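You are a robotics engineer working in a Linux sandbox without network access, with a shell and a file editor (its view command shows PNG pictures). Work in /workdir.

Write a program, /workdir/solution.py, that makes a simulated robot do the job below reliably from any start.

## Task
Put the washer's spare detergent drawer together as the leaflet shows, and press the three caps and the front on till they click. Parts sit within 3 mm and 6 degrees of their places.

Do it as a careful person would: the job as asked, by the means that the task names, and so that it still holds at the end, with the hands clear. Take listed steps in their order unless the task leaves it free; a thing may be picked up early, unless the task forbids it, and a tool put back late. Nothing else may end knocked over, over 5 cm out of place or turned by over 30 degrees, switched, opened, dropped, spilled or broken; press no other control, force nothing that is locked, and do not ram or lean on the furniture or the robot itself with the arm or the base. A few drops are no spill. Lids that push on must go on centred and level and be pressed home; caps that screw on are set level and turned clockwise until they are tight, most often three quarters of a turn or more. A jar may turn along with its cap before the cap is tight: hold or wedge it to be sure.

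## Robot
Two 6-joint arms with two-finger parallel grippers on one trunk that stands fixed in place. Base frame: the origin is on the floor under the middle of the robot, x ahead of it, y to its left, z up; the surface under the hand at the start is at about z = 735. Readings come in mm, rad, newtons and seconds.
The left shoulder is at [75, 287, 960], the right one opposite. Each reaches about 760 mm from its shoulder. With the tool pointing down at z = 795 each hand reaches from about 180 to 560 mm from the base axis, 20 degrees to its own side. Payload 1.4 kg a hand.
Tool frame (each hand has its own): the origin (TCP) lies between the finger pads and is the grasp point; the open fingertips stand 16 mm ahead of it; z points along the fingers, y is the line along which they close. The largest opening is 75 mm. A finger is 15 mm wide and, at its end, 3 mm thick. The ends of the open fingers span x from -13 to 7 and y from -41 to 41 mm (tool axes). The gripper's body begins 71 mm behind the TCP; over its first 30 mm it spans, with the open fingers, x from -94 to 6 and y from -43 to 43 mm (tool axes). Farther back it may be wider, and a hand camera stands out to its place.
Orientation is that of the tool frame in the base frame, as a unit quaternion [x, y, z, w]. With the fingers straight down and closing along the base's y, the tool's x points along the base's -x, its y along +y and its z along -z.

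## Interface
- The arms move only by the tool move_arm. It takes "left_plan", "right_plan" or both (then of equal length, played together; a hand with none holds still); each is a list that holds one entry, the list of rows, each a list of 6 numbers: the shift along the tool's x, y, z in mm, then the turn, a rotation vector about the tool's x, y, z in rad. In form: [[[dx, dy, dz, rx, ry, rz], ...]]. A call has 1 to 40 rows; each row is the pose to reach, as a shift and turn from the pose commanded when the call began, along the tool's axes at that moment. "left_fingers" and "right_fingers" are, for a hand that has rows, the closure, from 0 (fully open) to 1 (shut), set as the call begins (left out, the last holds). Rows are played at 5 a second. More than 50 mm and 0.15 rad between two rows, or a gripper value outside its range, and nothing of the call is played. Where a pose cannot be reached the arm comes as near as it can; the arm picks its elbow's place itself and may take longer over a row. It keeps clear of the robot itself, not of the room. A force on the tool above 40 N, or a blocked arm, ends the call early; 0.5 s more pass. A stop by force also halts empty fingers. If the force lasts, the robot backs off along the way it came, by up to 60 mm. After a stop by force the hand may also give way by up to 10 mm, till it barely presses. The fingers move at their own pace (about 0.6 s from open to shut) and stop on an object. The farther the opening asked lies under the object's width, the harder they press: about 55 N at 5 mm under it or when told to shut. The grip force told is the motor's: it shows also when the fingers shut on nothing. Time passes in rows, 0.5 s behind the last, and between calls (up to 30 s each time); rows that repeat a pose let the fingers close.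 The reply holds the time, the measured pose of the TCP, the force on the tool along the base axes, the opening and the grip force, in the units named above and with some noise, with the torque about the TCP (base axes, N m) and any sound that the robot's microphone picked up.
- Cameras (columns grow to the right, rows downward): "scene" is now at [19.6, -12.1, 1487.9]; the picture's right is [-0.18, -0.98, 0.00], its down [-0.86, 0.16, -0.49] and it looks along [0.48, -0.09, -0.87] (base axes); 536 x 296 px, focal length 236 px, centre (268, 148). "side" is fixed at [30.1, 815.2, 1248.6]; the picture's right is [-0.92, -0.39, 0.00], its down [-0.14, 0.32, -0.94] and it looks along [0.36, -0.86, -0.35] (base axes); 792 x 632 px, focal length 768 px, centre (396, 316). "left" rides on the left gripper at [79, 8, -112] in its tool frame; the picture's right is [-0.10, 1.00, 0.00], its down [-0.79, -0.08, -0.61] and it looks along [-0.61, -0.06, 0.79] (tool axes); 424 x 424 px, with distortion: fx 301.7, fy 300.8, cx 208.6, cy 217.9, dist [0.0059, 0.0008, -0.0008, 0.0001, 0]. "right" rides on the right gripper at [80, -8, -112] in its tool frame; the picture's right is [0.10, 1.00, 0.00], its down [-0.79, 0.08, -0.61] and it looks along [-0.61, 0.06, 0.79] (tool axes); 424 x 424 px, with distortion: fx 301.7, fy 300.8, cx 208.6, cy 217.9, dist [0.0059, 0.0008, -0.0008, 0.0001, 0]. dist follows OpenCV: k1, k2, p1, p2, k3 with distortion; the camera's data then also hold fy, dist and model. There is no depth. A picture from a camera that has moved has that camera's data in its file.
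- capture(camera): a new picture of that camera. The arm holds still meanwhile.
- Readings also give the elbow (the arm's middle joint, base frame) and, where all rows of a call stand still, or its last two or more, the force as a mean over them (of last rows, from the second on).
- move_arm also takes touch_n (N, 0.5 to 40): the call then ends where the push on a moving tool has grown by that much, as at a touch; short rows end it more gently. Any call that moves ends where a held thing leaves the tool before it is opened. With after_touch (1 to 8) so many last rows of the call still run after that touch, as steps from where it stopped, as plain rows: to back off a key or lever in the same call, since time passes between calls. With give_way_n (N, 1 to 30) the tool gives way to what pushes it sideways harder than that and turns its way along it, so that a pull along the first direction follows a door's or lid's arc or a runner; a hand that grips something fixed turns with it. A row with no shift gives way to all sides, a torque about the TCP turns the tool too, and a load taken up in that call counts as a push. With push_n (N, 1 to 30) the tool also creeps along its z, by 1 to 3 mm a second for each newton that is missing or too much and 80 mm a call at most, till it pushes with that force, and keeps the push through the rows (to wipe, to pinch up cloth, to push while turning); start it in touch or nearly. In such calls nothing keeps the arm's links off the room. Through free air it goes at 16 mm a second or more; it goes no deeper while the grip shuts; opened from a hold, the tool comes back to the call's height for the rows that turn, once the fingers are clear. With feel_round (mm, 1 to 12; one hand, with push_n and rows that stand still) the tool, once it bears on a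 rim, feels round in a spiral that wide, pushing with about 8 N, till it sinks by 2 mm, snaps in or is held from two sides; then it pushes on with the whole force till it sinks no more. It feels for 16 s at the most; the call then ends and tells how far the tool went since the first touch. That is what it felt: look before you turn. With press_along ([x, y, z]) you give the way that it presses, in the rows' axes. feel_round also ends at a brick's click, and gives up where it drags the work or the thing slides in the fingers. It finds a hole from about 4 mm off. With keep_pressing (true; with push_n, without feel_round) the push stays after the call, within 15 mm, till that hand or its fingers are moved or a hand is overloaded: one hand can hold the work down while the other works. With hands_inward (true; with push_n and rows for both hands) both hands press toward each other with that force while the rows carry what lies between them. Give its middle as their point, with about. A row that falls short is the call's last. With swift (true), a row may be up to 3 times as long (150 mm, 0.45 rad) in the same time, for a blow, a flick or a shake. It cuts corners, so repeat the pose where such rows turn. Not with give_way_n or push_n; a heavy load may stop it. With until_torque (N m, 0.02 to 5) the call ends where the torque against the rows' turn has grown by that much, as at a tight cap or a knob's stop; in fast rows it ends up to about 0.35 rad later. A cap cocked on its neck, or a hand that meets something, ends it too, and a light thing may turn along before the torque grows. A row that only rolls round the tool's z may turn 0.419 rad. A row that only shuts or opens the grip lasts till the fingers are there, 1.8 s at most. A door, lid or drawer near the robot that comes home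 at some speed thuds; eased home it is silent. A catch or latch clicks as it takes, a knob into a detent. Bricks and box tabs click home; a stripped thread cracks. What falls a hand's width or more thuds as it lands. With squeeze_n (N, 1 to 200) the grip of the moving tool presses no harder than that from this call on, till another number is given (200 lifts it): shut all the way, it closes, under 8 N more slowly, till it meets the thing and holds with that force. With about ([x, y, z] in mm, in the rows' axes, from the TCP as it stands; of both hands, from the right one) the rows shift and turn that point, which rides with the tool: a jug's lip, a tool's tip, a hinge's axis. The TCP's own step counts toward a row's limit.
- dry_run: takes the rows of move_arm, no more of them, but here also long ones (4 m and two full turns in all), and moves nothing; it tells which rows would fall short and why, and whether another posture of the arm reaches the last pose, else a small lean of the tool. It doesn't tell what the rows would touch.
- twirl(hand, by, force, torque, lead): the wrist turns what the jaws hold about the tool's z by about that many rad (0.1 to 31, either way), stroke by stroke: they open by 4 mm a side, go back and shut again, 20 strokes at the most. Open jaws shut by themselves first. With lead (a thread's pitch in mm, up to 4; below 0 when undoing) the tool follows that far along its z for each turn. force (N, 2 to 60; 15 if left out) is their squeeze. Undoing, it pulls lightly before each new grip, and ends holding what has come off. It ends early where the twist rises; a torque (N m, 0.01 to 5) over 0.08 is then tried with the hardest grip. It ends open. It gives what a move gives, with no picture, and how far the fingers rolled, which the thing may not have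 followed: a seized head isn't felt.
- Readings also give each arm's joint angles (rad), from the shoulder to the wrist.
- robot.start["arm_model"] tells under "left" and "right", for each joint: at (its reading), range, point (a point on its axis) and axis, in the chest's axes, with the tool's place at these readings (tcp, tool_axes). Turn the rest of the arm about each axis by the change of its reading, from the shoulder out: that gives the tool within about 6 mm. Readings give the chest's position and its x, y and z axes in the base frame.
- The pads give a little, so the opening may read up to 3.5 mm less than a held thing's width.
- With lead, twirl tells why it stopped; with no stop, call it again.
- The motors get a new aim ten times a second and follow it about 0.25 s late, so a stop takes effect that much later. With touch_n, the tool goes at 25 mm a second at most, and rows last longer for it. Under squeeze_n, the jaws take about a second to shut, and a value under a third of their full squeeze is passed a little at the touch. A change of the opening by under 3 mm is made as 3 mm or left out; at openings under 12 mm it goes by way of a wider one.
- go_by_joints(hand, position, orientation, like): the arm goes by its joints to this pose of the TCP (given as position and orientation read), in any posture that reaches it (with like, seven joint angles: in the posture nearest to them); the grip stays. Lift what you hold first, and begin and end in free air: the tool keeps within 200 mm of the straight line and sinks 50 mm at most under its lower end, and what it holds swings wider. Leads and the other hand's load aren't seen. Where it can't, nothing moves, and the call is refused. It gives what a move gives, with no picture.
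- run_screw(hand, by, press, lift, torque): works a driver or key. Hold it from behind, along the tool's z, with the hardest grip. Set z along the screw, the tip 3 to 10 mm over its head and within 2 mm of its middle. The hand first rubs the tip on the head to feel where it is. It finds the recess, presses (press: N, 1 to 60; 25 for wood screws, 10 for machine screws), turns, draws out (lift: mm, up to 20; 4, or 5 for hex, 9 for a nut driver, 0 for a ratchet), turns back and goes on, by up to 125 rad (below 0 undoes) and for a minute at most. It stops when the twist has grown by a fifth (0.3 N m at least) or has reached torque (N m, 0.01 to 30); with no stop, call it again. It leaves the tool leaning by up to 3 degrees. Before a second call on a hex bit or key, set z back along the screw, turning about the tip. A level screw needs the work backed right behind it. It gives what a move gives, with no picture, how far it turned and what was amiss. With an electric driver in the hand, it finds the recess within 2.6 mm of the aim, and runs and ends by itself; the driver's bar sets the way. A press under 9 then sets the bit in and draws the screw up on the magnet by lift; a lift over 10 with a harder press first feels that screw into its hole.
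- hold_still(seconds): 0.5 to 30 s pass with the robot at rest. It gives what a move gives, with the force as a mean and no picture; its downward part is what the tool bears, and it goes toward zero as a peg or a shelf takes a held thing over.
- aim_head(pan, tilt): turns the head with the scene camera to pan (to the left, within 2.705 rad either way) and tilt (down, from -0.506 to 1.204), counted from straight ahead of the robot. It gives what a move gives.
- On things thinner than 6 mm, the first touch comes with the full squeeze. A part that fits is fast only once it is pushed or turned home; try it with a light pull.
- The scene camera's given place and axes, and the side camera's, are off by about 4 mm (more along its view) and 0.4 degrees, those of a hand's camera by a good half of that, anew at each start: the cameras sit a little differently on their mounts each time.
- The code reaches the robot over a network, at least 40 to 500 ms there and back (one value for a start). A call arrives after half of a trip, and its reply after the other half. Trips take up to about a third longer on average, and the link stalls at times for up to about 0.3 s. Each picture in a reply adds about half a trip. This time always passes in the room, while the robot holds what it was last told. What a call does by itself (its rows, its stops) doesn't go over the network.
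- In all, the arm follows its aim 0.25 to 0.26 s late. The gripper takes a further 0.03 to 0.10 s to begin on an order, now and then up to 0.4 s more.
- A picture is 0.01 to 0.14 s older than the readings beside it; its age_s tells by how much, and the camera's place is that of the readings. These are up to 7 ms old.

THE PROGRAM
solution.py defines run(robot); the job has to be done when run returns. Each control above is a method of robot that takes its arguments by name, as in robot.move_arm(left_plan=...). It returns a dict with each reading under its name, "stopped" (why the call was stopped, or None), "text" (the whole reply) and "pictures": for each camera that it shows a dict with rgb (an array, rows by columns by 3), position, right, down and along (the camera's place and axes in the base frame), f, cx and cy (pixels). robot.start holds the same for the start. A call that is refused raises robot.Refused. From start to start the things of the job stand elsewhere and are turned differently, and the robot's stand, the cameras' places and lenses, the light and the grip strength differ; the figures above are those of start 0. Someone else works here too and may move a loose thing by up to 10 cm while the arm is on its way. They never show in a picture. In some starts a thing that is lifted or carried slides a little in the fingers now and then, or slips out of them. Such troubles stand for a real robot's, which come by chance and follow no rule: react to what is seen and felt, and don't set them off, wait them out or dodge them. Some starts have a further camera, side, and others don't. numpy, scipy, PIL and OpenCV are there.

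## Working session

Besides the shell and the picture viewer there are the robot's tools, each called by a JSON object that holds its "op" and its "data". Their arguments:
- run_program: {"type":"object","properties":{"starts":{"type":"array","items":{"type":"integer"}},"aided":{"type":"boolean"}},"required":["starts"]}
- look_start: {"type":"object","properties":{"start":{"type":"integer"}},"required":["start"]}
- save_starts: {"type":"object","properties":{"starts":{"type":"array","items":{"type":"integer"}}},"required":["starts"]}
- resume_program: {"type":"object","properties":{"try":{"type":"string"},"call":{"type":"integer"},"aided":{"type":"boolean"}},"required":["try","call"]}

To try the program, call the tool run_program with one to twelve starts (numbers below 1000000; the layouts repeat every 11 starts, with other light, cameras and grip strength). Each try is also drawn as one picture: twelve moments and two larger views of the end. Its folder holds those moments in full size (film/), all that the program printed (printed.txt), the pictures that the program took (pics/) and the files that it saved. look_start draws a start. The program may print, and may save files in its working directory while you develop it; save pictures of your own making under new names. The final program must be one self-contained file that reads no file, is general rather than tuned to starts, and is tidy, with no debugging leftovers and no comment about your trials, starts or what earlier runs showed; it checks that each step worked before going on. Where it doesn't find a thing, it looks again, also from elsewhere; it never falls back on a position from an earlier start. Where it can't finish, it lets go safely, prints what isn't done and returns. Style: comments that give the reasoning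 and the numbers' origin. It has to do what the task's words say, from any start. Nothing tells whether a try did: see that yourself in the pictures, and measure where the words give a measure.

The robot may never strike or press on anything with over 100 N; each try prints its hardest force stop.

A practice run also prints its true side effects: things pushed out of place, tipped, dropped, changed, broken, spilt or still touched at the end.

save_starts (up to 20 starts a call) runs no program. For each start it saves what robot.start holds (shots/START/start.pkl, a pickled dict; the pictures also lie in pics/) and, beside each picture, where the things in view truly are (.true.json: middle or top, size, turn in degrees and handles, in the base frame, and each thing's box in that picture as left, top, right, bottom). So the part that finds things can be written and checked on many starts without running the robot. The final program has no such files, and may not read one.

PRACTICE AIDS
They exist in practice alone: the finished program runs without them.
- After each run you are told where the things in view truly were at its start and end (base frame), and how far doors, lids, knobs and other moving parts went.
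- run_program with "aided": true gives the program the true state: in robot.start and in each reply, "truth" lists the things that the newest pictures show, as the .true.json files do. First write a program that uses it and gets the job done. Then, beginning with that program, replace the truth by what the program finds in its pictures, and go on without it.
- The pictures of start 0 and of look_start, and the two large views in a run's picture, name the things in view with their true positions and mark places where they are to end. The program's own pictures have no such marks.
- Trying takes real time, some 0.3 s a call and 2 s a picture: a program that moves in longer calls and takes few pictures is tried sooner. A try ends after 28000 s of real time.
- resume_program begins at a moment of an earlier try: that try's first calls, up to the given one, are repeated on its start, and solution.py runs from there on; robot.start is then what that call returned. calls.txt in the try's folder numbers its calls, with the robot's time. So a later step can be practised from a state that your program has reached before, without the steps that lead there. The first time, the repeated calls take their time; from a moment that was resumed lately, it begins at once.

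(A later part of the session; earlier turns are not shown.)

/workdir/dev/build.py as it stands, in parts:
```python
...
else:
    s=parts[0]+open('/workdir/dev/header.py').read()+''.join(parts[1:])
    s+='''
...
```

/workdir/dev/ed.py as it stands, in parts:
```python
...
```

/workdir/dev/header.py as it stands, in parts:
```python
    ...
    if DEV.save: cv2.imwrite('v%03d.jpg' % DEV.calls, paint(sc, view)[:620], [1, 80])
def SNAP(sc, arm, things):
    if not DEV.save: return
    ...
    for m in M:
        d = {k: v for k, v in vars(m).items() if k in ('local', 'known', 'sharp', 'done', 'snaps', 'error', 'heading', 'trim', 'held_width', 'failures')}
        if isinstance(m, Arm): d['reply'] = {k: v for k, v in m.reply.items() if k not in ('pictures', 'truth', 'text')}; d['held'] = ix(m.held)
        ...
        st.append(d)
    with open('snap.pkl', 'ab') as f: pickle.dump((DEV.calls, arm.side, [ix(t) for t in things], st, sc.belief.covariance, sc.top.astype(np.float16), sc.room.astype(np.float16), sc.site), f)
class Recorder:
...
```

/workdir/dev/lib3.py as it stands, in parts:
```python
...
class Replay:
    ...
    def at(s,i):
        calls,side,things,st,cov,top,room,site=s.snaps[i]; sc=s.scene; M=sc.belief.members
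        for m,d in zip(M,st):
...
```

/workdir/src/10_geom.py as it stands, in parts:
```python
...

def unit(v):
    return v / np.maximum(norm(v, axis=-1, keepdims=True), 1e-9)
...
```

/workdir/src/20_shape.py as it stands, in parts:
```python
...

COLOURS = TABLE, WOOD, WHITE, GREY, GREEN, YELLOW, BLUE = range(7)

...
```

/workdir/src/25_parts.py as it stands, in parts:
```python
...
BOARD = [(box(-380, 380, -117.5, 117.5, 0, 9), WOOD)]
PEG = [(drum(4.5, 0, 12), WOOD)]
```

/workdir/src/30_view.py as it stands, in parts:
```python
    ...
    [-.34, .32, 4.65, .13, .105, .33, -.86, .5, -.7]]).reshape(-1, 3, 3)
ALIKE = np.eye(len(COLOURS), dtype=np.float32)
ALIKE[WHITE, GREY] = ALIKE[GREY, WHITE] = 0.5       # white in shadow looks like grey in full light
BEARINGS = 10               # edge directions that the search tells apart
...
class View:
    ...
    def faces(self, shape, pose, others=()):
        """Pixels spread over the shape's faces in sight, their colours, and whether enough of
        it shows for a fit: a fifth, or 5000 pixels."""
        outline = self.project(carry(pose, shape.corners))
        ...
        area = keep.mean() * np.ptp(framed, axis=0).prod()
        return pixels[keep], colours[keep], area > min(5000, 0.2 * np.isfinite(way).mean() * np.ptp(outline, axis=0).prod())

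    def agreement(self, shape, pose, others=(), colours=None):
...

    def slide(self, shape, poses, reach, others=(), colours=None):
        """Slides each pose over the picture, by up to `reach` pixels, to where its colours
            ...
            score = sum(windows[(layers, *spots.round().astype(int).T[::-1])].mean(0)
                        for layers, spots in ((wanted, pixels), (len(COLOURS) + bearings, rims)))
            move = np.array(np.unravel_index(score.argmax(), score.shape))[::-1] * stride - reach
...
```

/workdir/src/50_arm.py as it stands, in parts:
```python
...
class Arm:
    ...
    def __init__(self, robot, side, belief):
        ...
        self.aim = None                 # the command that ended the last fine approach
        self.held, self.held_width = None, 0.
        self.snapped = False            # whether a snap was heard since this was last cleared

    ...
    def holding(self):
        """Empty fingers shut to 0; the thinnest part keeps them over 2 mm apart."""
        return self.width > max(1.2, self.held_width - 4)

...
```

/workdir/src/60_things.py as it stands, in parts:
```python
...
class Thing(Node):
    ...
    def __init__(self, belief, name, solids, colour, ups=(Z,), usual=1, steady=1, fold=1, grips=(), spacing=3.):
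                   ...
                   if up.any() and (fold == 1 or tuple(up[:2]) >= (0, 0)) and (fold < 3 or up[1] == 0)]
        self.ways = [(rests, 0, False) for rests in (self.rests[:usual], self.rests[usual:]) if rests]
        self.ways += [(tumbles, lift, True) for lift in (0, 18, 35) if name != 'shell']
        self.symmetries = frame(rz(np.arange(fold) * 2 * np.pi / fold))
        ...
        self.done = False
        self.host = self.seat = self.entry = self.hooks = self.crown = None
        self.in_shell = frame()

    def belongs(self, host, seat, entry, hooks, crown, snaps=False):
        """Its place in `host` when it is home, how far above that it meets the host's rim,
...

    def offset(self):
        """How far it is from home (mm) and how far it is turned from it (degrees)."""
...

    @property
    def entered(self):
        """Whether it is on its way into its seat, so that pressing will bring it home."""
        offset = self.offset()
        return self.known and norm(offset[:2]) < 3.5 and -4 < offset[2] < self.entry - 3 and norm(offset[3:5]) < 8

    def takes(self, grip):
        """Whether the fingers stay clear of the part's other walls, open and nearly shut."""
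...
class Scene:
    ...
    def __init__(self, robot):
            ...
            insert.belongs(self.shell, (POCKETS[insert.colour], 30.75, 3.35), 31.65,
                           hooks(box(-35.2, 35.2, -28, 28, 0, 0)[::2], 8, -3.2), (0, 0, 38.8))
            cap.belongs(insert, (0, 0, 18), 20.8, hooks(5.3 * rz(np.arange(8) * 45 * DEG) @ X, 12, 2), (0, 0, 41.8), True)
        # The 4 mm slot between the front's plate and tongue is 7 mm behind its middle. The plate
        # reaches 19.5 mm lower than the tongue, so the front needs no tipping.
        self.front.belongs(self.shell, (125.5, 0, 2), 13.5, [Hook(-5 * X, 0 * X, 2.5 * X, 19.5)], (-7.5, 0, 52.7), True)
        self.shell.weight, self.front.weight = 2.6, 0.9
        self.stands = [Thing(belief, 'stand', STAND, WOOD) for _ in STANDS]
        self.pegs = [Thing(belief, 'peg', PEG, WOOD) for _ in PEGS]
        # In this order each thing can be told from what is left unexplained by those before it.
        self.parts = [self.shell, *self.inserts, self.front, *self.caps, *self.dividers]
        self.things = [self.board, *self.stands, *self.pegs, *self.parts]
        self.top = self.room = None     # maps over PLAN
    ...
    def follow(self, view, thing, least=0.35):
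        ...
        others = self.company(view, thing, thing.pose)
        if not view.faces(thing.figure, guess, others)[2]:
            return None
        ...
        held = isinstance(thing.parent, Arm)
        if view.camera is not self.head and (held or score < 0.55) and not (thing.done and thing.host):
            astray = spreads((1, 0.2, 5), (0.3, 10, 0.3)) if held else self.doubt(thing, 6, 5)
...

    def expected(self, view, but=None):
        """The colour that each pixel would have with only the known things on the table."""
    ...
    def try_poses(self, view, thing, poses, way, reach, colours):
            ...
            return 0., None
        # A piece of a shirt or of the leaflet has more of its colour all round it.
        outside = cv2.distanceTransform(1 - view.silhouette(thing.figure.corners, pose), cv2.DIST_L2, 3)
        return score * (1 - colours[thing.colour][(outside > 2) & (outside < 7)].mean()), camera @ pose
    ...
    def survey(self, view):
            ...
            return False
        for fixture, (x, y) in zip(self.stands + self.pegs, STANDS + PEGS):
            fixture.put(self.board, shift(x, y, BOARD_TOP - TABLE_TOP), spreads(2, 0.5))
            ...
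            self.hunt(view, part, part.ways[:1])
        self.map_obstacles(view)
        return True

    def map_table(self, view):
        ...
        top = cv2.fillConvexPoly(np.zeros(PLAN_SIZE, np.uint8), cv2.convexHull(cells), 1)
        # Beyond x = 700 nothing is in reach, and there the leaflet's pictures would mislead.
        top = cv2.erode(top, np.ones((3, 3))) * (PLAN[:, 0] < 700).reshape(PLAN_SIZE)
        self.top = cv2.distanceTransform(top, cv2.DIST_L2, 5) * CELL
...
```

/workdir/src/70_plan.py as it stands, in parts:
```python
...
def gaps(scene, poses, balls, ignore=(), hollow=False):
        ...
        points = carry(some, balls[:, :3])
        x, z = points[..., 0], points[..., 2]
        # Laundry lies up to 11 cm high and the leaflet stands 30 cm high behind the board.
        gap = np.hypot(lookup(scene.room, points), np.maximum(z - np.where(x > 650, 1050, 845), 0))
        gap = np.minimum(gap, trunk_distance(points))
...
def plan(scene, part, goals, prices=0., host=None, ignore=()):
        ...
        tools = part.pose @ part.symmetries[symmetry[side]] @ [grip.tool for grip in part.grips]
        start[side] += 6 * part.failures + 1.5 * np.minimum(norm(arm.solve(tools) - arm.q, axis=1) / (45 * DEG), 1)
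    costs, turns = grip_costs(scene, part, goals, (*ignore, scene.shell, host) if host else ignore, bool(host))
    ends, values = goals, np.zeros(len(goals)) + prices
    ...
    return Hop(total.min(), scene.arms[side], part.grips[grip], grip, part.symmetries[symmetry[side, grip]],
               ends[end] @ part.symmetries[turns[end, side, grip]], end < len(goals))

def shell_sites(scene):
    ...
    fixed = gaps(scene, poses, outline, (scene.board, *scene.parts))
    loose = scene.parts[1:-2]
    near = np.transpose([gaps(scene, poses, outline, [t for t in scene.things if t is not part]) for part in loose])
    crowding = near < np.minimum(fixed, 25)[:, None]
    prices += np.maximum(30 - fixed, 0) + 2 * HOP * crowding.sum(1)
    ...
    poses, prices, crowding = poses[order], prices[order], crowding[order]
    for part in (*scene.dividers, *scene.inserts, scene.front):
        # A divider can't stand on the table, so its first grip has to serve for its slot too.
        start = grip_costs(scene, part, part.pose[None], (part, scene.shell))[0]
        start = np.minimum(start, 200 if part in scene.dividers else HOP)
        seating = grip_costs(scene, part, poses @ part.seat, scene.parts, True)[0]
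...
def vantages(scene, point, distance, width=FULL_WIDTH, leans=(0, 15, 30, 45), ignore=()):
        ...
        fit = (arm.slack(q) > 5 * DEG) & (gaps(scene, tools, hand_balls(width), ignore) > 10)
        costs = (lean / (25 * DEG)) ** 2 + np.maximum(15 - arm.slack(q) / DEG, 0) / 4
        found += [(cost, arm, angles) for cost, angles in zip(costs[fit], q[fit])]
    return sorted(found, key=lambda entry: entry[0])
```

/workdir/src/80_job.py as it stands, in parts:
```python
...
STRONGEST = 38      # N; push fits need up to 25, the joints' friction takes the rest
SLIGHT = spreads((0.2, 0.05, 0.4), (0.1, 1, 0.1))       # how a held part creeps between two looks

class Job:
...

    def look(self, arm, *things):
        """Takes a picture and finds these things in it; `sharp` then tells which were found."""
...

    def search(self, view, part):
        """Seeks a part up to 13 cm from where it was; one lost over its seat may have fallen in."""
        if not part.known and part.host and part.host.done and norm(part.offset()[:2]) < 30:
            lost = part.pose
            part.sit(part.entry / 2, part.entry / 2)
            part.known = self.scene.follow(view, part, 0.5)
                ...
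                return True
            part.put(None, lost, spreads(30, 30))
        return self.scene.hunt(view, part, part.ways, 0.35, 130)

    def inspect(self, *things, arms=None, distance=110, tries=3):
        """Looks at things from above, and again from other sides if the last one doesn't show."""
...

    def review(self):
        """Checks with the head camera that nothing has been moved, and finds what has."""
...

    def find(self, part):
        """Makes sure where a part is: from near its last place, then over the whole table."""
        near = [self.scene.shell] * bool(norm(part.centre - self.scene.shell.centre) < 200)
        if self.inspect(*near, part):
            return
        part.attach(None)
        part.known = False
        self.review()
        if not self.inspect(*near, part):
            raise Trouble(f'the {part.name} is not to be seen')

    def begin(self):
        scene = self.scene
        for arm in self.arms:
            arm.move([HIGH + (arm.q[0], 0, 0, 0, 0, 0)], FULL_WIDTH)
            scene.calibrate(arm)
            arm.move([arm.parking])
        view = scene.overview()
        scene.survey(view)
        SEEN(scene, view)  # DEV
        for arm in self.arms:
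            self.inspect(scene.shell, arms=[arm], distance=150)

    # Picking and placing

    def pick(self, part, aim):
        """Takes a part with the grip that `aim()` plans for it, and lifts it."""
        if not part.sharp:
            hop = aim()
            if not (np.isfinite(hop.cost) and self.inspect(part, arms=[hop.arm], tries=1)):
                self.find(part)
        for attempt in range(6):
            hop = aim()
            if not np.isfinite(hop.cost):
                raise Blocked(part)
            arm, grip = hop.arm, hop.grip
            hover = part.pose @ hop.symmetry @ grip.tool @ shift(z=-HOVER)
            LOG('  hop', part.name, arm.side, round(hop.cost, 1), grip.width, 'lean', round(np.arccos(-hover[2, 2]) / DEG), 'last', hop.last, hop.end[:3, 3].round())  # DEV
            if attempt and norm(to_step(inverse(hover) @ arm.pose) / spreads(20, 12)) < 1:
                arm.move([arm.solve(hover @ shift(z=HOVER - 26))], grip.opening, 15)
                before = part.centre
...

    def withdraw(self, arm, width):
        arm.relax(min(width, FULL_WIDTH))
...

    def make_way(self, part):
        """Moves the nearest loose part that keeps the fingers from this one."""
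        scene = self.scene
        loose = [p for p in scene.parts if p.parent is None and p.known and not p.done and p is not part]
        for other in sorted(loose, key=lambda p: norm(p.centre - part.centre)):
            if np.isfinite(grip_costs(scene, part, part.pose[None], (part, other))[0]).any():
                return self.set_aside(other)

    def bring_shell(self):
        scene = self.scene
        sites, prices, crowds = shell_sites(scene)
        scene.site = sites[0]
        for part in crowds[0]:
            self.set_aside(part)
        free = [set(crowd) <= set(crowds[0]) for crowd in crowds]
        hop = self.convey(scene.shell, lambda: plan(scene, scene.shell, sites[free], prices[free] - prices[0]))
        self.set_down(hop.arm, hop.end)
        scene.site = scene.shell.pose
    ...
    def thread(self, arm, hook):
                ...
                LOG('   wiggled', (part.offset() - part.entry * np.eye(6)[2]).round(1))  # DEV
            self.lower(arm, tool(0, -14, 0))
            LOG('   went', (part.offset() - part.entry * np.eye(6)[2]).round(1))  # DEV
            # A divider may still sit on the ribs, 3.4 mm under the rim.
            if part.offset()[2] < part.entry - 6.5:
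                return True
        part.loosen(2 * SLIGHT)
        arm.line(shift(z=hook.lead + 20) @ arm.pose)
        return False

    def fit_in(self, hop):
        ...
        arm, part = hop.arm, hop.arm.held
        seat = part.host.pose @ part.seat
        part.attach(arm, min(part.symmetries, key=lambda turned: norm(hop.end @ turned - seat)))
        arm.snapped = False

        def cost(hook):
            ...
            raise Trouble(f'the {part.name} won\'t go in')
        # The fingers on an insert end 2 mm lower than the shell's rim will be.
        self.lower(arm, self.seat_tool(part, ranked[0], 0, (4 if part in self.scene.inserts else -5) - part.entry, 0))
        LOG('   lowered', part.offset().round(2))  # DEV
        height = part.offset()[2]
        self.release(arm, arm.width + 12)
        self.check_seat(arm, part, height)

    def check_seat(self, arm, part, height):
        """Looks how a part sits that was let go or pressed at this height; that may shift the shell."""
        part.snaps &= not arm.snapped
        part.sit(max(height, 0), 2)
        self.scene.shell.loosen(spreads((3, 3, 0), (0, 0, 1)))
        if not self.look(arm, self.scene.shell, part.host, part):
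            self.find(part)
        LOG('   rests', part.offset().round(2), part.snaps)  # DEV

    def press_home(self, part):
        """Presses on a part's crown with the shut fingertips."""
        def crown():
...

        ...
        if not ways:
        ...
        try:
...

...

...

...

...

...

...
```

View /workdir/m.png

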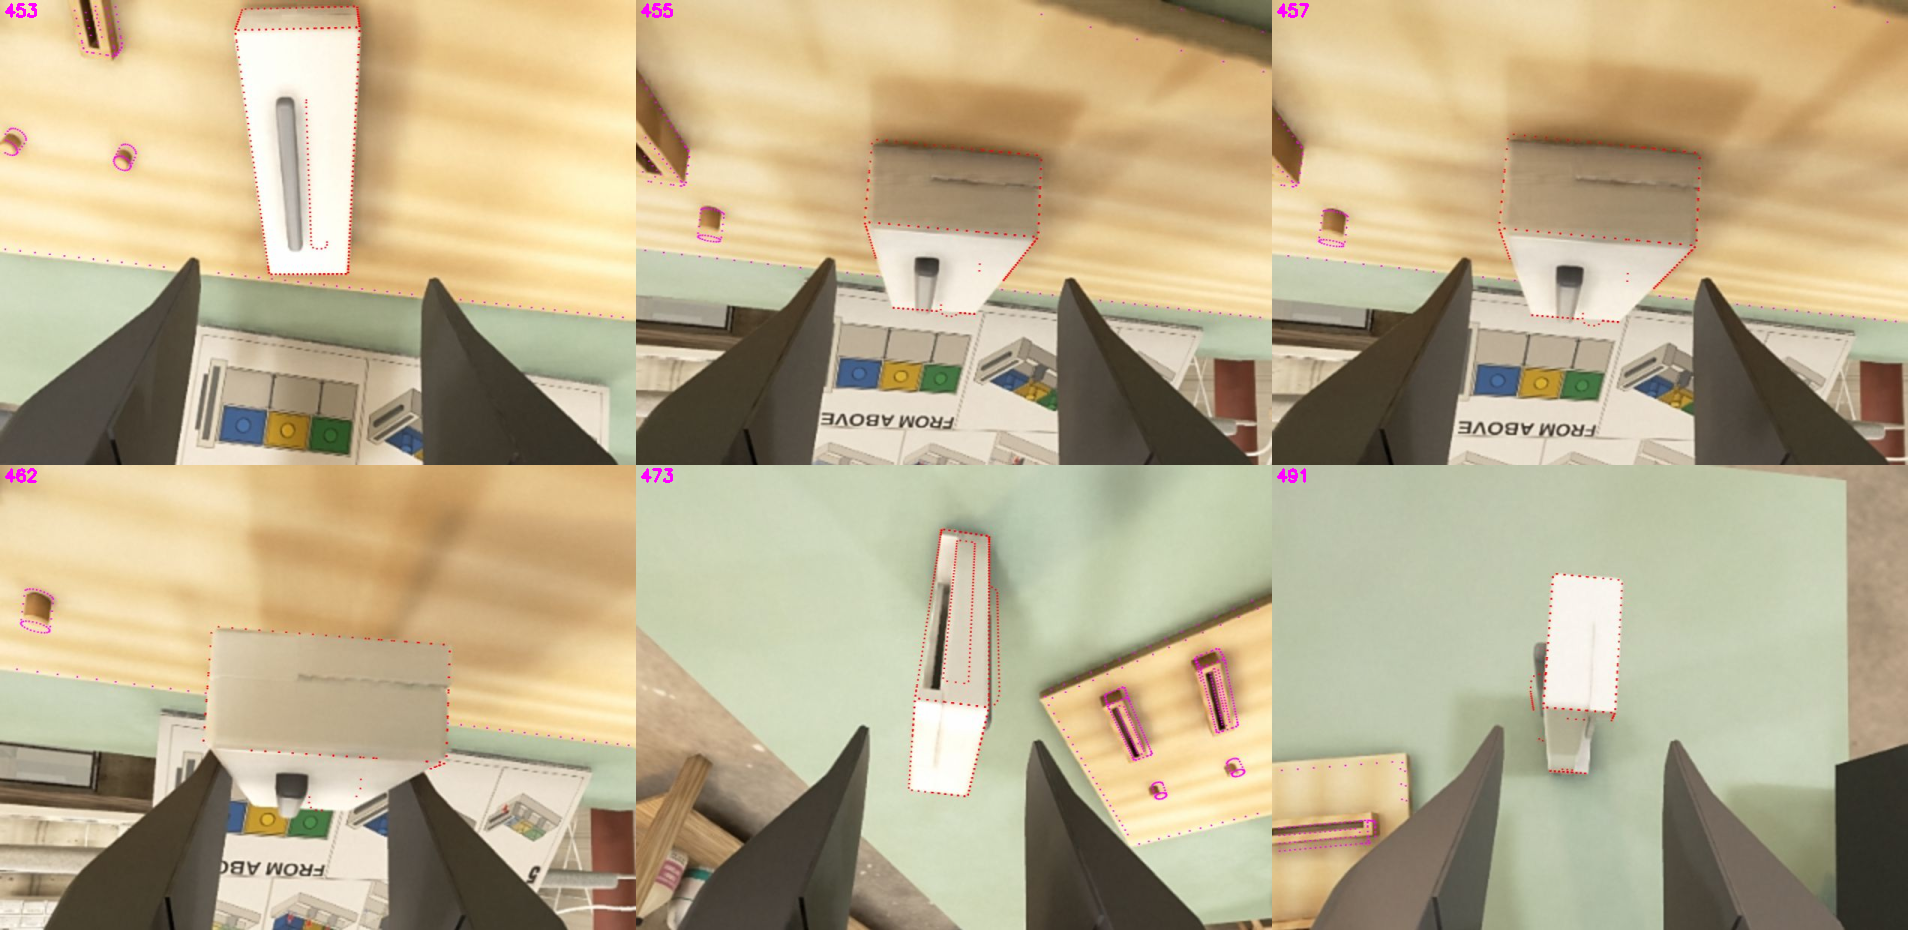

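```bash
cd /workdir/dev; cat events.py; cat t16.py; grep -h "TEXT" ../runs/01[0-3]_*/log.txt | sed 's/.*TEXT//' | sed 's/[0-9.]\+/N/g' | sort | uniq -c | sort -rn | head -20; grep -H "stopped\|halted" ../runs/01[0-3]_*/printed.txt | cut -c1-200 | sort | uniq -c
```

```text
# events.py RUN:START ... : parts that moved while not held, by truth
import sys
from rec import *
for tag in sys.argv[1:]:
    R=[r for r in records(tag) if 'refused' not in r[2]]; last={}
    for i,(n,a,r) in enumerate(R):
        if r.get('heard') not in (None,'snap'): print(tag,i,'heard',r['heard'])
        for t in r.get('truth',[]) if n=='capture' else []:
            if t['name']=='divider' or 'shirt' in t['name']: continue
            c=np.array(t['centre']); p=last.get(t['name'])
            if p is not None and np.linalg.norm(c-p[0])>15 and abs(c[2]-p[0][2])<2 and c[2]<780 and i-p[1]<400:
                print(tag,p[1],'->',i,t['name'],p[0],c,p[2],t['yaw'],t['tilt'])
            last[t['name']]=c,i,t['yaw']
from rec import *
for d in sorted(glob.glob('/workdir/runs/01[0123]*')):
    tag=d.split('/')[-1].lstrip('0').replace('_start',':')
    try: R=[r for r in records(tag) if 'refused' not in r[2]]
    except Exception as e: continue
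    for i,(n,a,r) in enumerate(R):
        if r.get('stopped'): print(tag,i,r['stopped'],r.get('heard'))
        elif r.get('heard') not in (None,'snap'): print(tag,i,r.get('heard'))
     22  heard: snap
     20  right hand out of reach, approached as far as the arm can: row N (row N: joint N at its end (N is at the shoulder); short by N mm and N rad)
      4  heard: thud
      3  stopped in row N (right hand): the held thing left the tool; the commanded pose is now the measured one
      1  stopped in row N (right hand): the force on the tool passed its limit at N N (the readings are from after the stop); the commanded pose is now the measured one
      1  stopped in row N (left hand): the held thing left the tool; the commanded pose is now the measured one
      1  right hand out of reach, approached as far as the arm can: row N (row N: the arm would meet the robot's body; short by N mm and N rad)
      1  left hand out of reach, approached as far as the arm can: row N (row N: the arm would meet the robot's body; short by N mm and N rad)
      1 ../runs/011_start1/printed.txt:the right arm halted: stopped in row 7 (right hand): the held thing left the tool; the commanded pose is now the measured one
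      1 ../runs/011_start10/printed.txt:the right arm halted: stopped in row 6 (right hand): the held thing left the tool; the commanded pose is now the measured one
      1 ../runs/011_start3/printed.txt:the right arm halted: out of reach
      1 ../runs/011_start3/printed.txt:the right arm halted: stopped in row 8 (right hand): the force on the tool passed its limit at 40 N (the readings are from after the stop); the commanded pose is now the
      3 ../runs/011_start4/printed.txt:the right arm halted: out of reach
      3 ../runs/011_start5/printed.txt:the right arm halted: out of reach
      1 ../runs/011_start6/printed.txt:the right arm halted: stopped in row 8 (right hand): the held thing left the tool; the commanded pose is now the measured one
      6 ../runs/011_start7/printed.txt:the right arm halted: out of reach
      5 ../runs/011_start8/printed.txt:the right arm halted: out of reach
      2 ../runs/011_start9/printed.txt:the right arm halted: out of reach
      1 ../runs/012_start3/printed.txt:the left arm halted: out of reach
      1 ../runs/012_start4/printed.txt:the left arm halted: stopped in row 23 (left hand): the held thing left the tool; the commanded pose is now the measured one
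      1 ../runs/013_start3/printed.txt:the right arm halted: out of reach
```

```bash
cd /workdir/runs; for d in 011_start1 011_start10 011_start6 012_start4; do echo == $d; grep -B400 -m1 "left the tool" $d/log.txt | grep "PART\|hop\|gripped\|left the tool" | tail -4 | cut -c1-150; grep -c gripped $d/log.txt; done; for d in 011* 012* 013*; do echo -n "$d:$(grep -c gripped $d/log.txt) "; done
```

```text
== 011_start1
304  655   hop front right 3.2 52.7 lean 1 last True [ 306. -320.  748.]
306  670   hop front right 2.3 52.7 lean 1 last True [ 306. -320.  748.]
311  680    gripped 52.7 52.7
312  682       TEXT stopped in row 7 (right hand): the held thing left the tool; the commanded pose is now the measured one
11
== 011_start10
 39  103   hop first divider right 1.5 2.7 lean 0 last True [291.  55. 738.]
 41  107   hop first divider right 0.3 2.7 lean 0 last True [291.  55. 738.]
 46  116    gripped 2.3 2.7
 53  131       TEXT stopped in row 6 (right hand): the held thing left the tool; the commanded pose is now the measured one
3
== 011_start6
117  270   hop second divider right 1.1 2.7 lean 0 last True [317.  25. 738.]
119  272   hop second divider right 0.5 2.7 lean 0 last True [317.  25. 738.]
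123  280    gripped 2.3 2.7
128  290       TEXT stopped in row 8 (right hand): the held thing left the tool; the commanded pose is now the measured one
7
== 012_start4
684 1351   hop green cap left 1.6 23.6 lean 5 last True [301. 226. 756.]
686 1361   hop green cap left 0.5 23.6 lean 5 last True [300. 226. 756.]
691 1370    gripped 22.7 23.6
694 1379       TEXT stopped in row 23 (left hand): the held thing left the tool; the commanded pose is now the measured one
17
011_start0:1 011_start1:11 011_start10:3 011_start2:2 011_start3:4 011_start4:3 011_start5:7 011_start6:7 011_start7:9 011_start8:3 011_start9:4 012_start0:16 012_start3:16 012_start4:17 012_start7:12 013_start0:20 013_start3:14 013_start4:13 013_start7:16 
```

```bash
cd /workdir; cp -r src src_013; cd dev; cat > /tmp/e.py <<'E'
import sys; sys.path.insert(0,'/workdir/dev')
from ed import *
# leaflet, visible share, marking
sub('20','COLOURS = TABLE, WOOD, WHITE, GREY, GREEN, YELLOW, BLUE = range(7)','TABLE, WOOD, WHITE, GREY, GREEN, YELLOW, BLUE, PRINT = range(8)')
sub('25','PEG = [(drum(4.5, 0, 12), WOOD)]','PEG = [(drum(4.5, 0, 12), WOOD)]\nLEAFLET = [(box(0, 3, -215, 215, 0, 310), PRINT)]')
sub('30','''ALIKE = np.eye(len(COLOURS), dtype=np.float32)
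''','''ALIKE = np.eye(PRINT + 1, PRINT, dtype=np.float32)
ALIKE[PRINT, WHITE:] = 1                            # the leaflet's pictures have all the parts' colours
''')
sub('30','(len(COLOURS) + bearings, rims)','(len(ALIKE) + bearings, rims)')
sub('30','''        """Pixels spread over the shape's faces in sight, their colours, and whether enough of
        it shows for a fit: a fifth, or 5000 pixels."""''','''        """Pixels spread over the shape's faces in sight, their colours, and the share of it that
        shows; 25000 pixels count as the whole."""''')
sub('30','''        return pixels[keep], colours[keep], area > min(5000, 0.2 * np.isfinite(way).mean() * np.ptp(outline, axis=0).prod())
''','''        whole = np.isfinite(way).mean() * np.ptp(outline, axis=0).prod()
        return pixels[keep], colours[keep], area / np.clip(whole, 1, 25000)
''')
sub('30','''    def slide(self,''','''    def marking(self, shape, pose, others=()):
        """How plainly (0 to 1) the shape's grey is darker than its white; a third darker is plain."""
        pixels, wanted, _ = self.faces(shape, pose, others)
        white, grey = (self.read(self.image[..., 1], pixels[wanted == colour]) for colour in (WHITE, GREY))
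        if min(len(white), len(grey)) < 3:
            return 0.4
        return np.clip(3 * (np.median(white) + 20) / (np.median(grey) + 20) - 3, 0, 1)

    def slide(self,''')
sub('60','if not view.faces(thing.figure, guess, others)[2]:','if view.faces(thing.figure, guess, others)[2] < 0.2:')
sub('60','''        self.pegs = [Thing(belief, 'peg', PEG, WOOD) for _ in PEGS]
''','''        self.pegs = [Thing(belief, 'peg', PEG, WOOD) for _ in PEGS]
        self.leaflet = Thing(belief, 'leaflet', LEAFLET, PRINT, spacing=10)
''')
sub('60','self.things = [self.board, *self.stands','self.things = [self.board, self.leaflet, *self.stands')
sub('60','''        for fixture, (x, y) in zip(''','''        # The leaflet leans back 20 cm behind the board's middle, square to the table.
        self.leaflet.put(None, frame(ry(30 * DEG), self.board.pose[:3, 3] + 200 * X), spreads((20, 20, 0.5), (0.1, 1, 4)))
        self.leaflet.known = True
        self.follow(view, self.leaflet, 0.2)
        for fixture, (x, y) in zip(''')
sub('60','''        # Beyond x = 700 nothing is in reach, and there the leaflet's pictures would mislead.
        top = cv2.erode(top, np.ones((3, 3))) * (PLAN[:, 0] < 700)''','''        # Beyond x = 760 nothing is in reach.
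        top = cv2.erode(top, np.ones((3, 3))) * (PLAN[:, 0] < 760)''')
sub('70','''        x, z = points[..., 0], points[..., 2]
        # Laundry lies up to 11 cm high and the leaflet stands 30 cm high behind the board.
        gap = np.hypot(lookup(scene.room, points), np.maximum(z - np.where(x > 650, 1050, 845), 0))''','''        z = points[..., 2]
        # Laundry and other strange things are taken to be 11 cm high.
        gap = np.hypot(lookup(scene.room, points), np.maximum(z - TABLE_TOP - 110, 0))''')
sub('60','''        # A piece of a shirt or of the leaflet has more of its colour all round it.
''','''        score *= min(view.faces(thing.figure, pose, others)[2] / 0.5, 1)
        # A piece of a shirt has more of its colour all round it.
''')
sub('60','''(held or score < 0.55) and not (thing.done and thing.host):''','''(held or score < 0.55) and not thing.seated:''')
sub('60','''    def expected(self, view''','''    def check_front(self, view):
        """The front's outline suits it just as well when it is turned over; the handle tells."""
        front = self.front
        guess, others = front.seen_from(view.camera)[0], self.company(view, front, front.pose)
        middle = front.shape.middle * Z
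        twins = frame(turn(np.pi * np.eye(4, 3, -1)), middle) @ frame(place=-middle)
        fits = [self.fit_near(view, front, guess @ twin, np.diag(spreads(3, 3) ** 2), others) for twin in twins]
        scores = [score * (0.75 + 0.25 * view.marking(front.shape, pose, others)) for score, pose, _ in fits]
        LOG('      twins', np.round(scores, 2))  # DEV
        if max(scores) > scores[0] + 0.07:
            front.attach(None, twins[np.argmax(scores)])
            front.loosen(spreads(3, 3))
            self.follow(view, front, 0.)

    def expected(self, view''')
# seat logic
sub('60','''        self.host = self.seat = self.entry = self.hooks = self.crown = None''','''        self.host = self.seat = self.entry = self.stop = self.hooks = self.crown = None''')
cut('60','    def belongs(','    def offset(','''    def belongs(self, host, seat, entry, hooks, crown, stop=0., snaps=False):
        """Its place in `host` when it is home, how far above that it meets the host's rim, how it
        gets past that, the spot on it that is pressed, and how high it stays unless pressed."""
        self.host, self.seat, self.entry, self.hooks = host, shift(*seat), entry, hooks
        self.crown, self.stop, self.snaps = np.array(crown, float), stop, snaps
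        self.in_shell = host.in_shell @ self.seat

''')
sub('60','(0, 0, 38.8))','(0, 0, 38.8), 24)')
sub('60','(0, 0, 41.8), True)','(0, 0, 41.8), snaps=True)')
sub('60','(-7.5, 0, 52.7), True)','(-7.5, 0, 52.7), snaps=True)')
cut('60','    @property\n    def entered','    def takes','''    @property
    def seated(self):
        """Whether it is in its seat, or far enough in that pressing will bring it home."""
        return self.known and self.host is not None and self.parent is self.host

''')
sub('50','''        self.held, self.held_width = None, 0.
''','''        self.held = self.grip = None    # the part in the fingers and the number of the grip on it
''')
sub('50','''        """Empty fingers shut to 0; the thinnest part keeps them over 2 mm apart."""
        return self.width > max(1.2, self.held_width - 4)''','''        """Empty fingers shut to 0; the thinnest part keeps them over 2 mm apart."""
        return self.held is not None and self.width > max(1.2, self.held.grips[self.grip].width - 4)''')
sub('70','''        start[side] += 6 * part.failures''','''        start[side] += 6 * part.failures''')
sub('70','''    costs, turns = grip_costs(scene, part, goals,''','''    if isinstance(part.parent, Arm):
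        start[:] = np.inf
        start[scene.arms.index(part.parent), part.parent.grip] = 0
    costs, turns = grip_costs(scene, part, goals,''')
sub('70','''    loose = scene.parts[1:-2]
    near = np.transpose([gaps(scene, poses, outline, [t for t in scene.things if t is not part]) for part in loose])
''','''    loose = [part for part in scene.parts[1:] if part.known and part.parent is None]
    near = [gaps(scene, poses, outline, [t for t in scene.things if t is not part]) for part in loose]
    near = np.reshape(near, (len(loose), len(poses))).T
''')
sub('70','''    for part in (*scene.dividers, *scene.inserts, scene.front):
''','''    for part in (*scene.dividers, *scene.inserts, scene.front):
        if part.done:
            continue
''')
sub('70','''        costs = (lean / (25 * DEG)) ** 2 + np.maximum(15 - arm.slack(q) / DEG, 0) / 4
''','''        costs = (lean / (25 * DEG)) ** 2 + np.maximum(15 - arm.slack(q) / DEG, 0) / 4
        costs += max(-point[1] * np.sign(arm.base[1]), 0) / 100
''')
sub('10','''def unit(v):''','''def close(a, b, way, degrees):
    """Whether two poses differ by less than this many mm and degrees."""
    return norm(to_step(inverse(a) @ b) / np.repeat((way, degrees * DEG), 3)) < 1


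def unit(v):''')
E
python3 /tmp/e.py; grep -n "COLOURS\|held_width\|entered" ../src/*
```

```text
../src/80_job.py:156:        arm.held_width = grip.width
../src/80_job.py:345:        return part.entered and not part.snaps and offset[2] < 2.5 and norm(offset[3:5]) < 6
../src/80_job.py:349:        if not part.entered:
../src/80_job.py:352:            if part.entered and not self.home(part):
../src/80_job.py:390:                        part = min(left, key=lambda p: (setbacks[p], not p.entered, self.seat_plan(p).cost))
```

```bash
cd /workdir/dev; cat > /tmp/e.py <<'E'
import sys; sys.path.insert(0,'/workdir/dev')
from ed import *
cut('60','    @property\n    def seated','    def takes','''    @property
    def seated(self):
        """Whether it is in its seat, or so far in that pressing will bring it home."""
        offset = self.offset()
        return self.known and norm(offset[:2]) < 3.5 and -4 < offset[2] < self.entry - 3 and norm(offset[3:]) < 11

''')
sub('60','and not thing.seated:','and not (thing.host and thing.parent is thing.host):')
sub('60','''        self.ways = [(rests, 0, False)''','''        tumbles = self.rests if name == 'shell' else tumbles
        self.ways = [(rests, 0, False)''')
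sub('60',''' for lift in (0, 18, 35) if name != 'shell']''',''' for lift in (0, 18, 35)]''')
sub('70','''end < len(goals))''','''end < len(goals) and total.min() < np.inf)''')
cut('80','    def look(self','    def search(','''    def look(self, arm, *things, seek=False):
        """Takes a picture and finds these things in it; `sharp` then tells which were found.
        With `seek` the last one is searched for if it isn't where it was."""
        scene, view = self.scene, self.scene.photograph(arm)
        SNAP(scene, arm, things, seek)  # DEV
        for thing in dict.fromkeys(things):
            if thing is arm.held:
                thing.loosen(SLIGHT)
            # The head camera can't tell how a small thing lies, so that is searched for anew.
            sure = thing.known and (thing.sharp or thing.parent or thing is scene.shell)
            thing.sharp = bool(sure and scene.follow(view, thing))
        thing = things[-1]
        if seek and not thing.sharp:
            thing.sharp = self.search(view, thing)
        if thing is scene.front and thing.sharp and thing.parent is None:
            scene.check_front(view)
        SEEN(scene, view)  # DEV
        return thing.sharp

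''')
cut('80','    def inspect(self','    def review(','''    def inspect(self, part, arms=None, distance=110, tries=2):
        """Looks at a part from above, and again from another side if it doesn't show."""
        scene, tried = self.scene, []
        near = [scene.shell] * bool(scene.shell.known and norm(part.centre - scene.shell.centre) < 200)
        for _ in range(tries):
            ways = [(cost + norm(q - arm.q) / 2 + 10 * sum(norm(q - old) < 1.5 for old in tried), arm, q)
                    for cost, arm, q in vantages(scene, part.centre, distance + part.shape.half[2])
                    if arm in (arms or self.arms)]
            if not ways:
                break
            _, arm, q = min(ways, key=lambda way: way[0])
            tried.append(q)
            self.travel(arm, q, FULL_WIDTH)
            if self.look(arm, *near, part, seek=True):
                return True
        return False

''')
cut('80','    def find(self','    def withdraw(','''    def find(self, part):
        """Makes sure where a part is: at its last place, else where the head camera shows it,
        else all over the table, from that last place outward."""
        last = part.centre[:2]
        if self.inspect(part):
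            return
        part.lose(last)
        self.review()
        if part.known and self.inspect(part):
            return
        for spot in sorted(SEARCH_SPOTS, key=lambda spot: norm(spot - last)):
            part.lose(spot)
            if self.inspect(part, tries=1):
                return
        part.lose(last)
        raise Trouble(f'the {part.name} is not to be seen')

    def begin(self):
        scene = self.scene
        for arm in self.arms:
            for q in HIGH + (arm.q[0], 0, 0, 0, 0, 0), arm.parking:
                arm.move([q], FULL_WIDTH)
                if scene.calibrate(arm):
                    break
            self.park(arm)
        if not any(scene.survey(scene.overview(pan)) for pan in (0, 0.25, -0.25)):
            raise Trouble('the board with the parts is not to be seen')
        # The shell is large and full of edges, so a look at it tells much of each arm's errors.
        for arm in self.arms:
            self.inspect(scene.shell, [arm], 150)

    # Picking and placing

    def reach_for(self, part, aim):
        """Brings the open fingers to 26 mm before the grip that `aim()` plans. The plan stands
        unless a look shows the part elsewhere."""
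        if not part.sharp:
            hop = aim()
            if not (part.known and np.isfinite(hop.cost) and self.inspect(part, [hop.arm], tries=1)):
                self.find(part)
        for _ in range(5):
            hop, planned = aim(), part.pose
            if not np.isfinite(hop.cost):
                raise Blocked(part)
            arm, tool = hop.arm, hop.symmetry @ hop.grip.tool
            LOG('  hop', part.name, arm.side, round(hop.cost, 1), hop.grip.width, 'lean', round(np.arccos(-(part.pose @ tool)[2, 2]) / DEG), 'last', hop.last, hop.end[:3, 3].round())  # DEV
            self.travel(arm, arm.solve(part.pose @ tool @ shift(z=-HOVER)), hop.grip.opening)
            if self.look(arm, part) and close(part.pose, planned, 20, 15):
                planned = part.pose
                arm.move([arm.solve(part.pose @ tool @ shift(z=-26))], speed=15)
                if self.look(arm, part) and close(part.pose, planned, 8, 8):
                    return hop
            if not part.sharp:
                self.find(part)
        raise Trouble(f'the {part.name} doesn\\'t keep still')

    def pick(self, part, aim):
        """Takes a part with the grip that `aim()` plans for it, and lifts it."""
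        hop = self.reach_for(part, aim)
        arm, grip = hop.arm, hop.grip
        part.attach(part.parent, hop.symmetry)
        self.approach(arm, part.pose @ grip.tool)
        arm.relax(0, squeeze_n=SQUEEZE)
        LOG('   gripped', arm.width, grip.width)  # DEV
        # The pads give by up to 3.5 mm.
        if not max(1.2, grip.width - 4) < arm.width < grip.width + 2:
            part.failures[hop.number] += 1
            part.sharp = False
            self.withdraw(arm, grip.opening)
            raise Trouble(f'the {part.name} isn\\'t rightly between the fingers')
        # The fingers centre the part and square it up; it keeps its place between them.
        part.attach(arm)
        offset = to_step(part.local @ grip.tool) * (1, 0, 1, 0, 1, 0)
        part.put(arm, to_pose(offset) @ inverse(grip.tool), spreads((1.2, 0.3, 1.2), (0.5, 2, 0.5)))
        arm.held, arm.grip = part, hop.number
        arm.line(shift(z=HOVER) @ arm.pose)
        if not self.look(arm, part):
            part.failures[hop.number] += 1
            raise Trouble(f'the {part.name} doesn\\'t lie in the fingers as it should')
        return hop

''')
sub('80','''SLIGHT = ''','''SEARCH_SPOTS = np.transpose(grid((280, 430, 580), range(-450, 451, 180)))      # a look covers 13 cm round each
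SLIGHT = ''')
sub('60','''    def takes(self''','''    def lose(self, place):
        """Forgets where it is, but for a guess at a place on the table."""
        self.put(None, shift(*place, BOARD_TOP), spreads(30, 30))
        self.known = self.sharp = False

    def takes(self''')
sub('80','''            lost = part.pose
''','''            lost = part.centre[:2]
''')
sub('80','''            part.put(None, lost, spreads(30, 30))
''','''            part.lose(lost)
''')
sub('60','''        self.map_obstacles(view)
        return True''','''        self.map_obstacles(view)
        SEEN(self, view)  # DEV
        return True''')
cut('80','    def make_way(','    def bring_shell(','''    def make_way(self, part):
        """Moves the nearest thing that keeps the fingers from a part. If nothing does, it is the
        seat that is out of reach."""
        scene = self.scene

        def free_of(other):
            ignore = part, other, *(p for p in scene.parts if p.done and other is scene.shell)
            return np.isfinite(grip_costs(scene, part, part.pose[None], ignore)[0]).any()

        loose = sorted((p for p in scene.parts if p.parent is None and p.known), key=lambda p: norm(p.centre - part.centre))
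        other = next(filter(free_of, loose), None)
        if other and other is not part:
            self.set_aside(other)
        if other in (part, scene.shell):
            self.bring_shell()

''')
sub('80','''            self.lower(arm, tool(0, -14, 0))
            LOG('   went', (part.offset() - part.entry * np.eye(6)[2]).round(1))  # DEV
            # A divider may still sit on the ribs, 3.4 mm under the rim.
            if part.offset()[2] < part.entry - 6.5:
                return True
        part.loosen(2 * SLIGHT)
        arm.line(shift(z=hook.lead + 20) @ arm.pose)
''','''            self.lower(arm, tool(0, part.stop - 7 - part.entry, 0))
            LOG('   went', part.offset().round(1))  # DEV
            if part.offset()[2] < (part.entry + part.stop) / 2:
                return True
        part.loosen(2 * SLIGHT)
        arm.line(shift(z=part.entry - part.offset()[2] + hook.lead + 20) @ arm.pose)
''')
sub('80','''key=lambda turned: norm(hop.end @ turned - seat)))
        arm.snapped = False
''','''key=lambda turned: norm(end @ turned - seat)))
''')
sub('80','''        seat = part.host.pose @ part.seat
''','''        seat, end = part.host.pose @ part.seat, hop.end @ hop.grip.tool @ part.local
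''')
cut('80','        # The fingers on an insert end','        height = part.offset()[2]\n        self.release','')
cut('80','    def check_seat(','    def press_home(','''    def check_seat(self, arm, part, height):
        """Looks how a part sits that was let go or pressed at this height; that may shift the shell."""
        snapped = part.snaps and any(arm.snapped for arm in self.arms)
        self.scene.shell.loosen(spreads((3, 3, 0), (0, 0, 1)))
        part.sit(*((0, 0.3) if snapped else (max(height, 0), 2)))
        if not self.look(arm, self.scene.shell, part.host, part) and not snapped:
            self.find(part)
        part.snaps &= not snapped
        LOG('   rests', part.offset().round(2), part.snaps)  # DEV

''')
cut('80','        ways = vantages(self.scene, crown()','        self.travel(arm, q, 0)','''        def cost(way):
            """The command runs ahead of the bent arm, and it too has to keep clear of the trunk.
            The tips are 12 mm wide along the tool's x; that goes across a divider's thin edge."""
            price, arm, q = way
            balls, bent = hand_balls(0), arm.forward(q + arm.bend(q, STRONGEST, Z * FINGER[0, 0]))
            price += max((balls[:, 3] - trunk_distance(carry(bent, balls[:, :3]))).max(), 0)
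            return price + norm(q - arm.q) + 10 * (part in self.scene.dividers) * abs(bent[:3, 0] @ part.pose[:3, 1])

        ways = vantages(self.scene, crown(), FINGER[0, 0] + 25, 0, (0,))
        if not ways:
            raise Blocked(part)
        _, arm, q = min(ways, key=cost)
''')
sub('80','''        arm.snapped = False
        try:''','''        try:''')
sub('80','height = 0 if arm.snapped else way + min(','height = way + min(')
cut('80','    def home(self','def run(robot)','''    def install(self, part):
        LOG('PART', part.name)  # DEV
        if part.parent in self.arms:
            self.fit_in(self.seat_plan(part))
        elif not part.seated:
            self.fit_in(self.convey(part, lambda: self.seat_plan(part)))
        # The task allows 3 mm, and a look is good to about 1. A snap can pass unheard between two
        # calls, so after three full presses the look alone decides.
        for allowed in 1.2, 2, 2.5:
            if part.seated and (part.snaps or part.offset()[2] > allowed):
                self.press_home(part)
        if not part.seated or part.offset()[2] > 2.5:
            part.attach(None)
            part.sharp = False
            self.find(part)
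            raise Trouble(f'the {part.name} isn\\'t home')
        part.done = True
        part.sit(0, 0.3)
        self.scene.take_stock()
        for arm in self.arms:
            arm.snapped = False

    # Putting things right

    def recover(self, wanted=()):
        """Finds what has fallen or been moved, and sets down what is still held, unless it is
        wanted and can go straight to its seat."""
        for arm in self.arms:
            if arm.holding:
                arm.line(shift(z=HOVER) @ arm.pose)
            elif part := arm.held:
                self.release(arm, arm.width + 12)
                part.lose(part.centre[:2])
                self.find(part)
        self.review()
        for arm in self.arms:
            part = arm.held
            if part and not (part in wanted and part.sharp and self.seat_plan(part).last):
                self.set_down(arm, resting_place(self.scene, arm))

    def advance(self, step, tries):
        """One more try at a step of the leaflet, with the part that has had the fewest."""
        part = min(step, key=tries.get)
        try:
            # A divider can't be set down, as it would fall flat.
            self.recover([p for p in step if p.host and (tries[p] < 3 or p in self.scene.dividers)])
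            if part.host is None:
                return self.bring_shell()
            part = min(step, key=lambda p: (p.parent not in self.arms, tries[p], not p.seated, self.seat_plan(p).cost))
            self.install(part)
        except Blocked as blocked:
            LOG('BLOCKED', blocked)  # DEV
            self.make_way(blocked.part)
        finally:
            tries[part] += 1

    def assemble(self):
        scene = self.scene
        self.begin()
        tries = dict.fromkeys(scene.parts, 0)
        for step in [scene.shell], scene.dividers, scene.inserts, scene.caps, [scene.front]:
            while left := [part for part in step if not part.done and tries[part] < 8]:
                bear(self.advance, left, tries)
            if not all(part.done for part in step):
                return

    def work(self):
        bear(self.assemble)
        for _ in range(3):
            if any(arm.held for arm in self.arms):
                bear(self.recover)
        for arm in self.arms:
            bear(self.park, arm)
        missing = [part.name for part in self.scene.parts if not part.done]
        print('Not done: ' + ', '.join(missing) if missing else 'The drawer is put together.')


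def bear(action, *arguments):
    """Does something, and only reports it if it goes wrong."""
    try:
        action(*arguments)
    except Trouble as trouble:
        print(trouble)
        LOG('TROUBLE', trouble)  # DEV


''')
sub('80','''        try:
            arm.press(touch, np.inf if part.snaps else way - 1.5, STRONGEST)
        except Trouble as trouble:      # a hard landing halts the arm; the look tells what came of it
            print(trouble)
''','''        # A hard landing may halt the arm; the look tells what came of it.
        bear(arm.press, touch, np.inf if part.snaps else way - 1.5, STRONGEST)
''')
sub('/workdir/dev/header.py','def SNAP(sc, arm, things):','def SNAP(sc, arm, things, seek=False):')
sub('/workdir/dev/header.py',"'held_width', ","'grip', ")
sub('/workdir/dev/header.py',"sc.site), f)","sc.site, seek), f)")
sub('/workdir/dev/lib3.py',"calls,side,things,st,cov,top,room,site=s.snaps[i]","calls,side,things,st,cov,top,room,site,s.seek=s.snaps[i]")
E
python3 /tmp/e.py; cd ..; python3 dev/build.py; sed -n '/def make_way/,/def seat_plan/p' src/80_job.py; cat dev/t_plan.py; cat dev/t_head.py
```

```text
2024 lines
    def make_way(self, part):
        """Moves the nearest thing that keeps the fingers from a part. If nothing does, it is the
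        seat that is out of reach."""
        scene = self.scene

        def free_of(other):
            ignore = part, other, *(p for p in scene.parts if p.done and other is scene.shell)
            return np.isfinite(grip_costs(scene, part, part.pose[None], ignore)[0]).any()

        loose = sorted((p for p in scene.parts if p.parent is None and p.known), key=lambda p: norm(p.centre - part.centre))
        other = next(filter(free_of, loose), None)
        if other and other is not part:
            self.set_aside(other)
        if other in (part, scene.shell):
            self.bring_shell()

    def bring_shell(self):
        scene = self.scene
        sites, prices, crowds = shell_sites(scene)
        scene.site = sites[0]
        for part in crowds[0]:
            self.set_aside(part)
        free = [set(crowd) <= set(crowds[0]) for crowd in crowds]
        hop = self.convey(scene.shell, lambda: plan(scene, scene.shell, sites[free], prices[free] - prices[0]))
        self.set_down(hop.arm, hop.end)
        scene.site = scene.shell.pose
        scene.shell.done = scene.shell.sharp

    # Fitting

    def seat_plan(self, part):
from lib2 import *
def seat(sc,p):
    if p in sc.dividers: return sc.shell, shift(SLOTS[sc.dividers.index(p)],-30.25,3)
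    if p in sc.inserts: return sc.shell, shift(POCKETS[p.colour],30.75,3.35)
    if p in sc.caps: return sc.inserts[sc.caps.index(p)], shift(0,0,8)
    return sc.shell, p.seat
def do(sc,p,goals,prices=0.,host=None):
    out=[]
    for k in range(5):
        t0=time.time(); h=plan(sc,p,goals,prices,host)
        T0=p.pose@h.symmetry@h.grip.tool; T1=h.end@h.grip.tool
        ln=lambda T:np.degrees(np.arccos(np.clip(-T[2,2],-1,1)))
        out.append('%s c%.0f w%.0f l%.0f>%.0f%s %.1fs'%(h.arm.side[0],h.cost,h.grip.width,ln(T0),ln(T1),'' if h.last else ' @%d,%d'%tuple(h.end[:2,3]),time.time()-t0))
        if not np.isfinite(h.cost): out.append('FAIL!!!!'); p.put(None,goals[0],spreads(1,1)); break
        p.put(None,h.end,spreads(1,1))
        if h.last: break
    print('   ',p.name,' ; '.join(out),flush=True)
for s in STARTS[int(sys.argv[1]):11:2]:
    r=Fake(s); sc=Scene(r); sc.survey(sc.overview())
    t0=time.time(); poses,prices,bl=shell_sites(sc)
    yaw=lambda T:np.degrees(np.arctan2(T[1,0],T[0,0]))
    print(s,'shell',sc.shell.pose[:2,3].round(),round(yaw(sc.shell.pose)),'sites',len(poses),poses[0][:3,3],round(yaw(poses[0])),prices[0].round(1),[b.name for b in bl[0]],'%.1fs'%(time.time()-t0))
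    sc.site=poses[0][:2,3]
    for b in bl[0]: do(sc,b,spare_places(sc,b,b.rests[:1]))
    poses,prices,bl=shell_sites(sc); ok=[i for i,b in enumerate(bl) if not b][:60]
    do(sc,sc.shell,poses[ok],prices[ok]-prices[ok].min()); sc.site=sc.shell.pose[:2,3]; print('      ->',sc.shell.pose[:3,3],round(yaw(sc.shell.pose)))
    for step in sc.dividers,sc.inserts,sc.caps,[sc.front]:
        for p in step:
            do(sc,p,(p.host.pose@p.seat)[None],0.,p.host)
from lib2 import *
ims=[]
for s in STARTS[int(sys.argv[1])::2]:
    t0=time.time(); r=Fake(s); sc=Scene(r); t1=time.time(); r.i=int(sys.argv[2]); v=sc.overview(); out=[]
    sc.map_table(v); sc.hunt(v,sc.board,sc.board.rests)
    for st,d,(u,w) in zip(sc.stands,sc.dividers,STANDS):
        st.put(sc.board,shift(u,w,9),spreads(2,0.5)); d.put(st,frame(),spreads(.3,.5)); st.known=d.known=True
    for t in sc.parts:
        if not t.known: sc.hunt(v,t,t.rests[:1 if 'insert' in t.name else 2])
    for t in [sc.board]+sc.parts:
        x=truth_of(t,r.tr)
        if not t.known: out.append(t.name+' LOST'); continue
        up=np.degrees(np.arccos(t.pose[2,2])); yaw=np.degrees(np.arctan2(-t.pose[0,1],t.pose[1,1]))
        out.append('%s %.2f'%(''.join(w[0] for w in t.name.split()),getattr(t,'score',0))+(' d%.0f t%.0f'%(norm(t.centre-x['centre']),up-x['tilt'])+(' y%.0f'%((yaw-x['yaw']+90)%180-90) if 'cap' not in t.name else '') if x else ''))
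    print(s,'%.1f %.1f'%(t1-t0,time.time()-t1),' | '.join(out),flush=True)
    sc.map_obstacles(v); ims.append(paint(sc,v,3)[220:620,330:1330]); ims[-1][:160,:360]=np.minimum(sc.room[::-1,::-1,None]*4,255)
mont(ims,2,'../m%s.png'%sys.argv[1],1)
```

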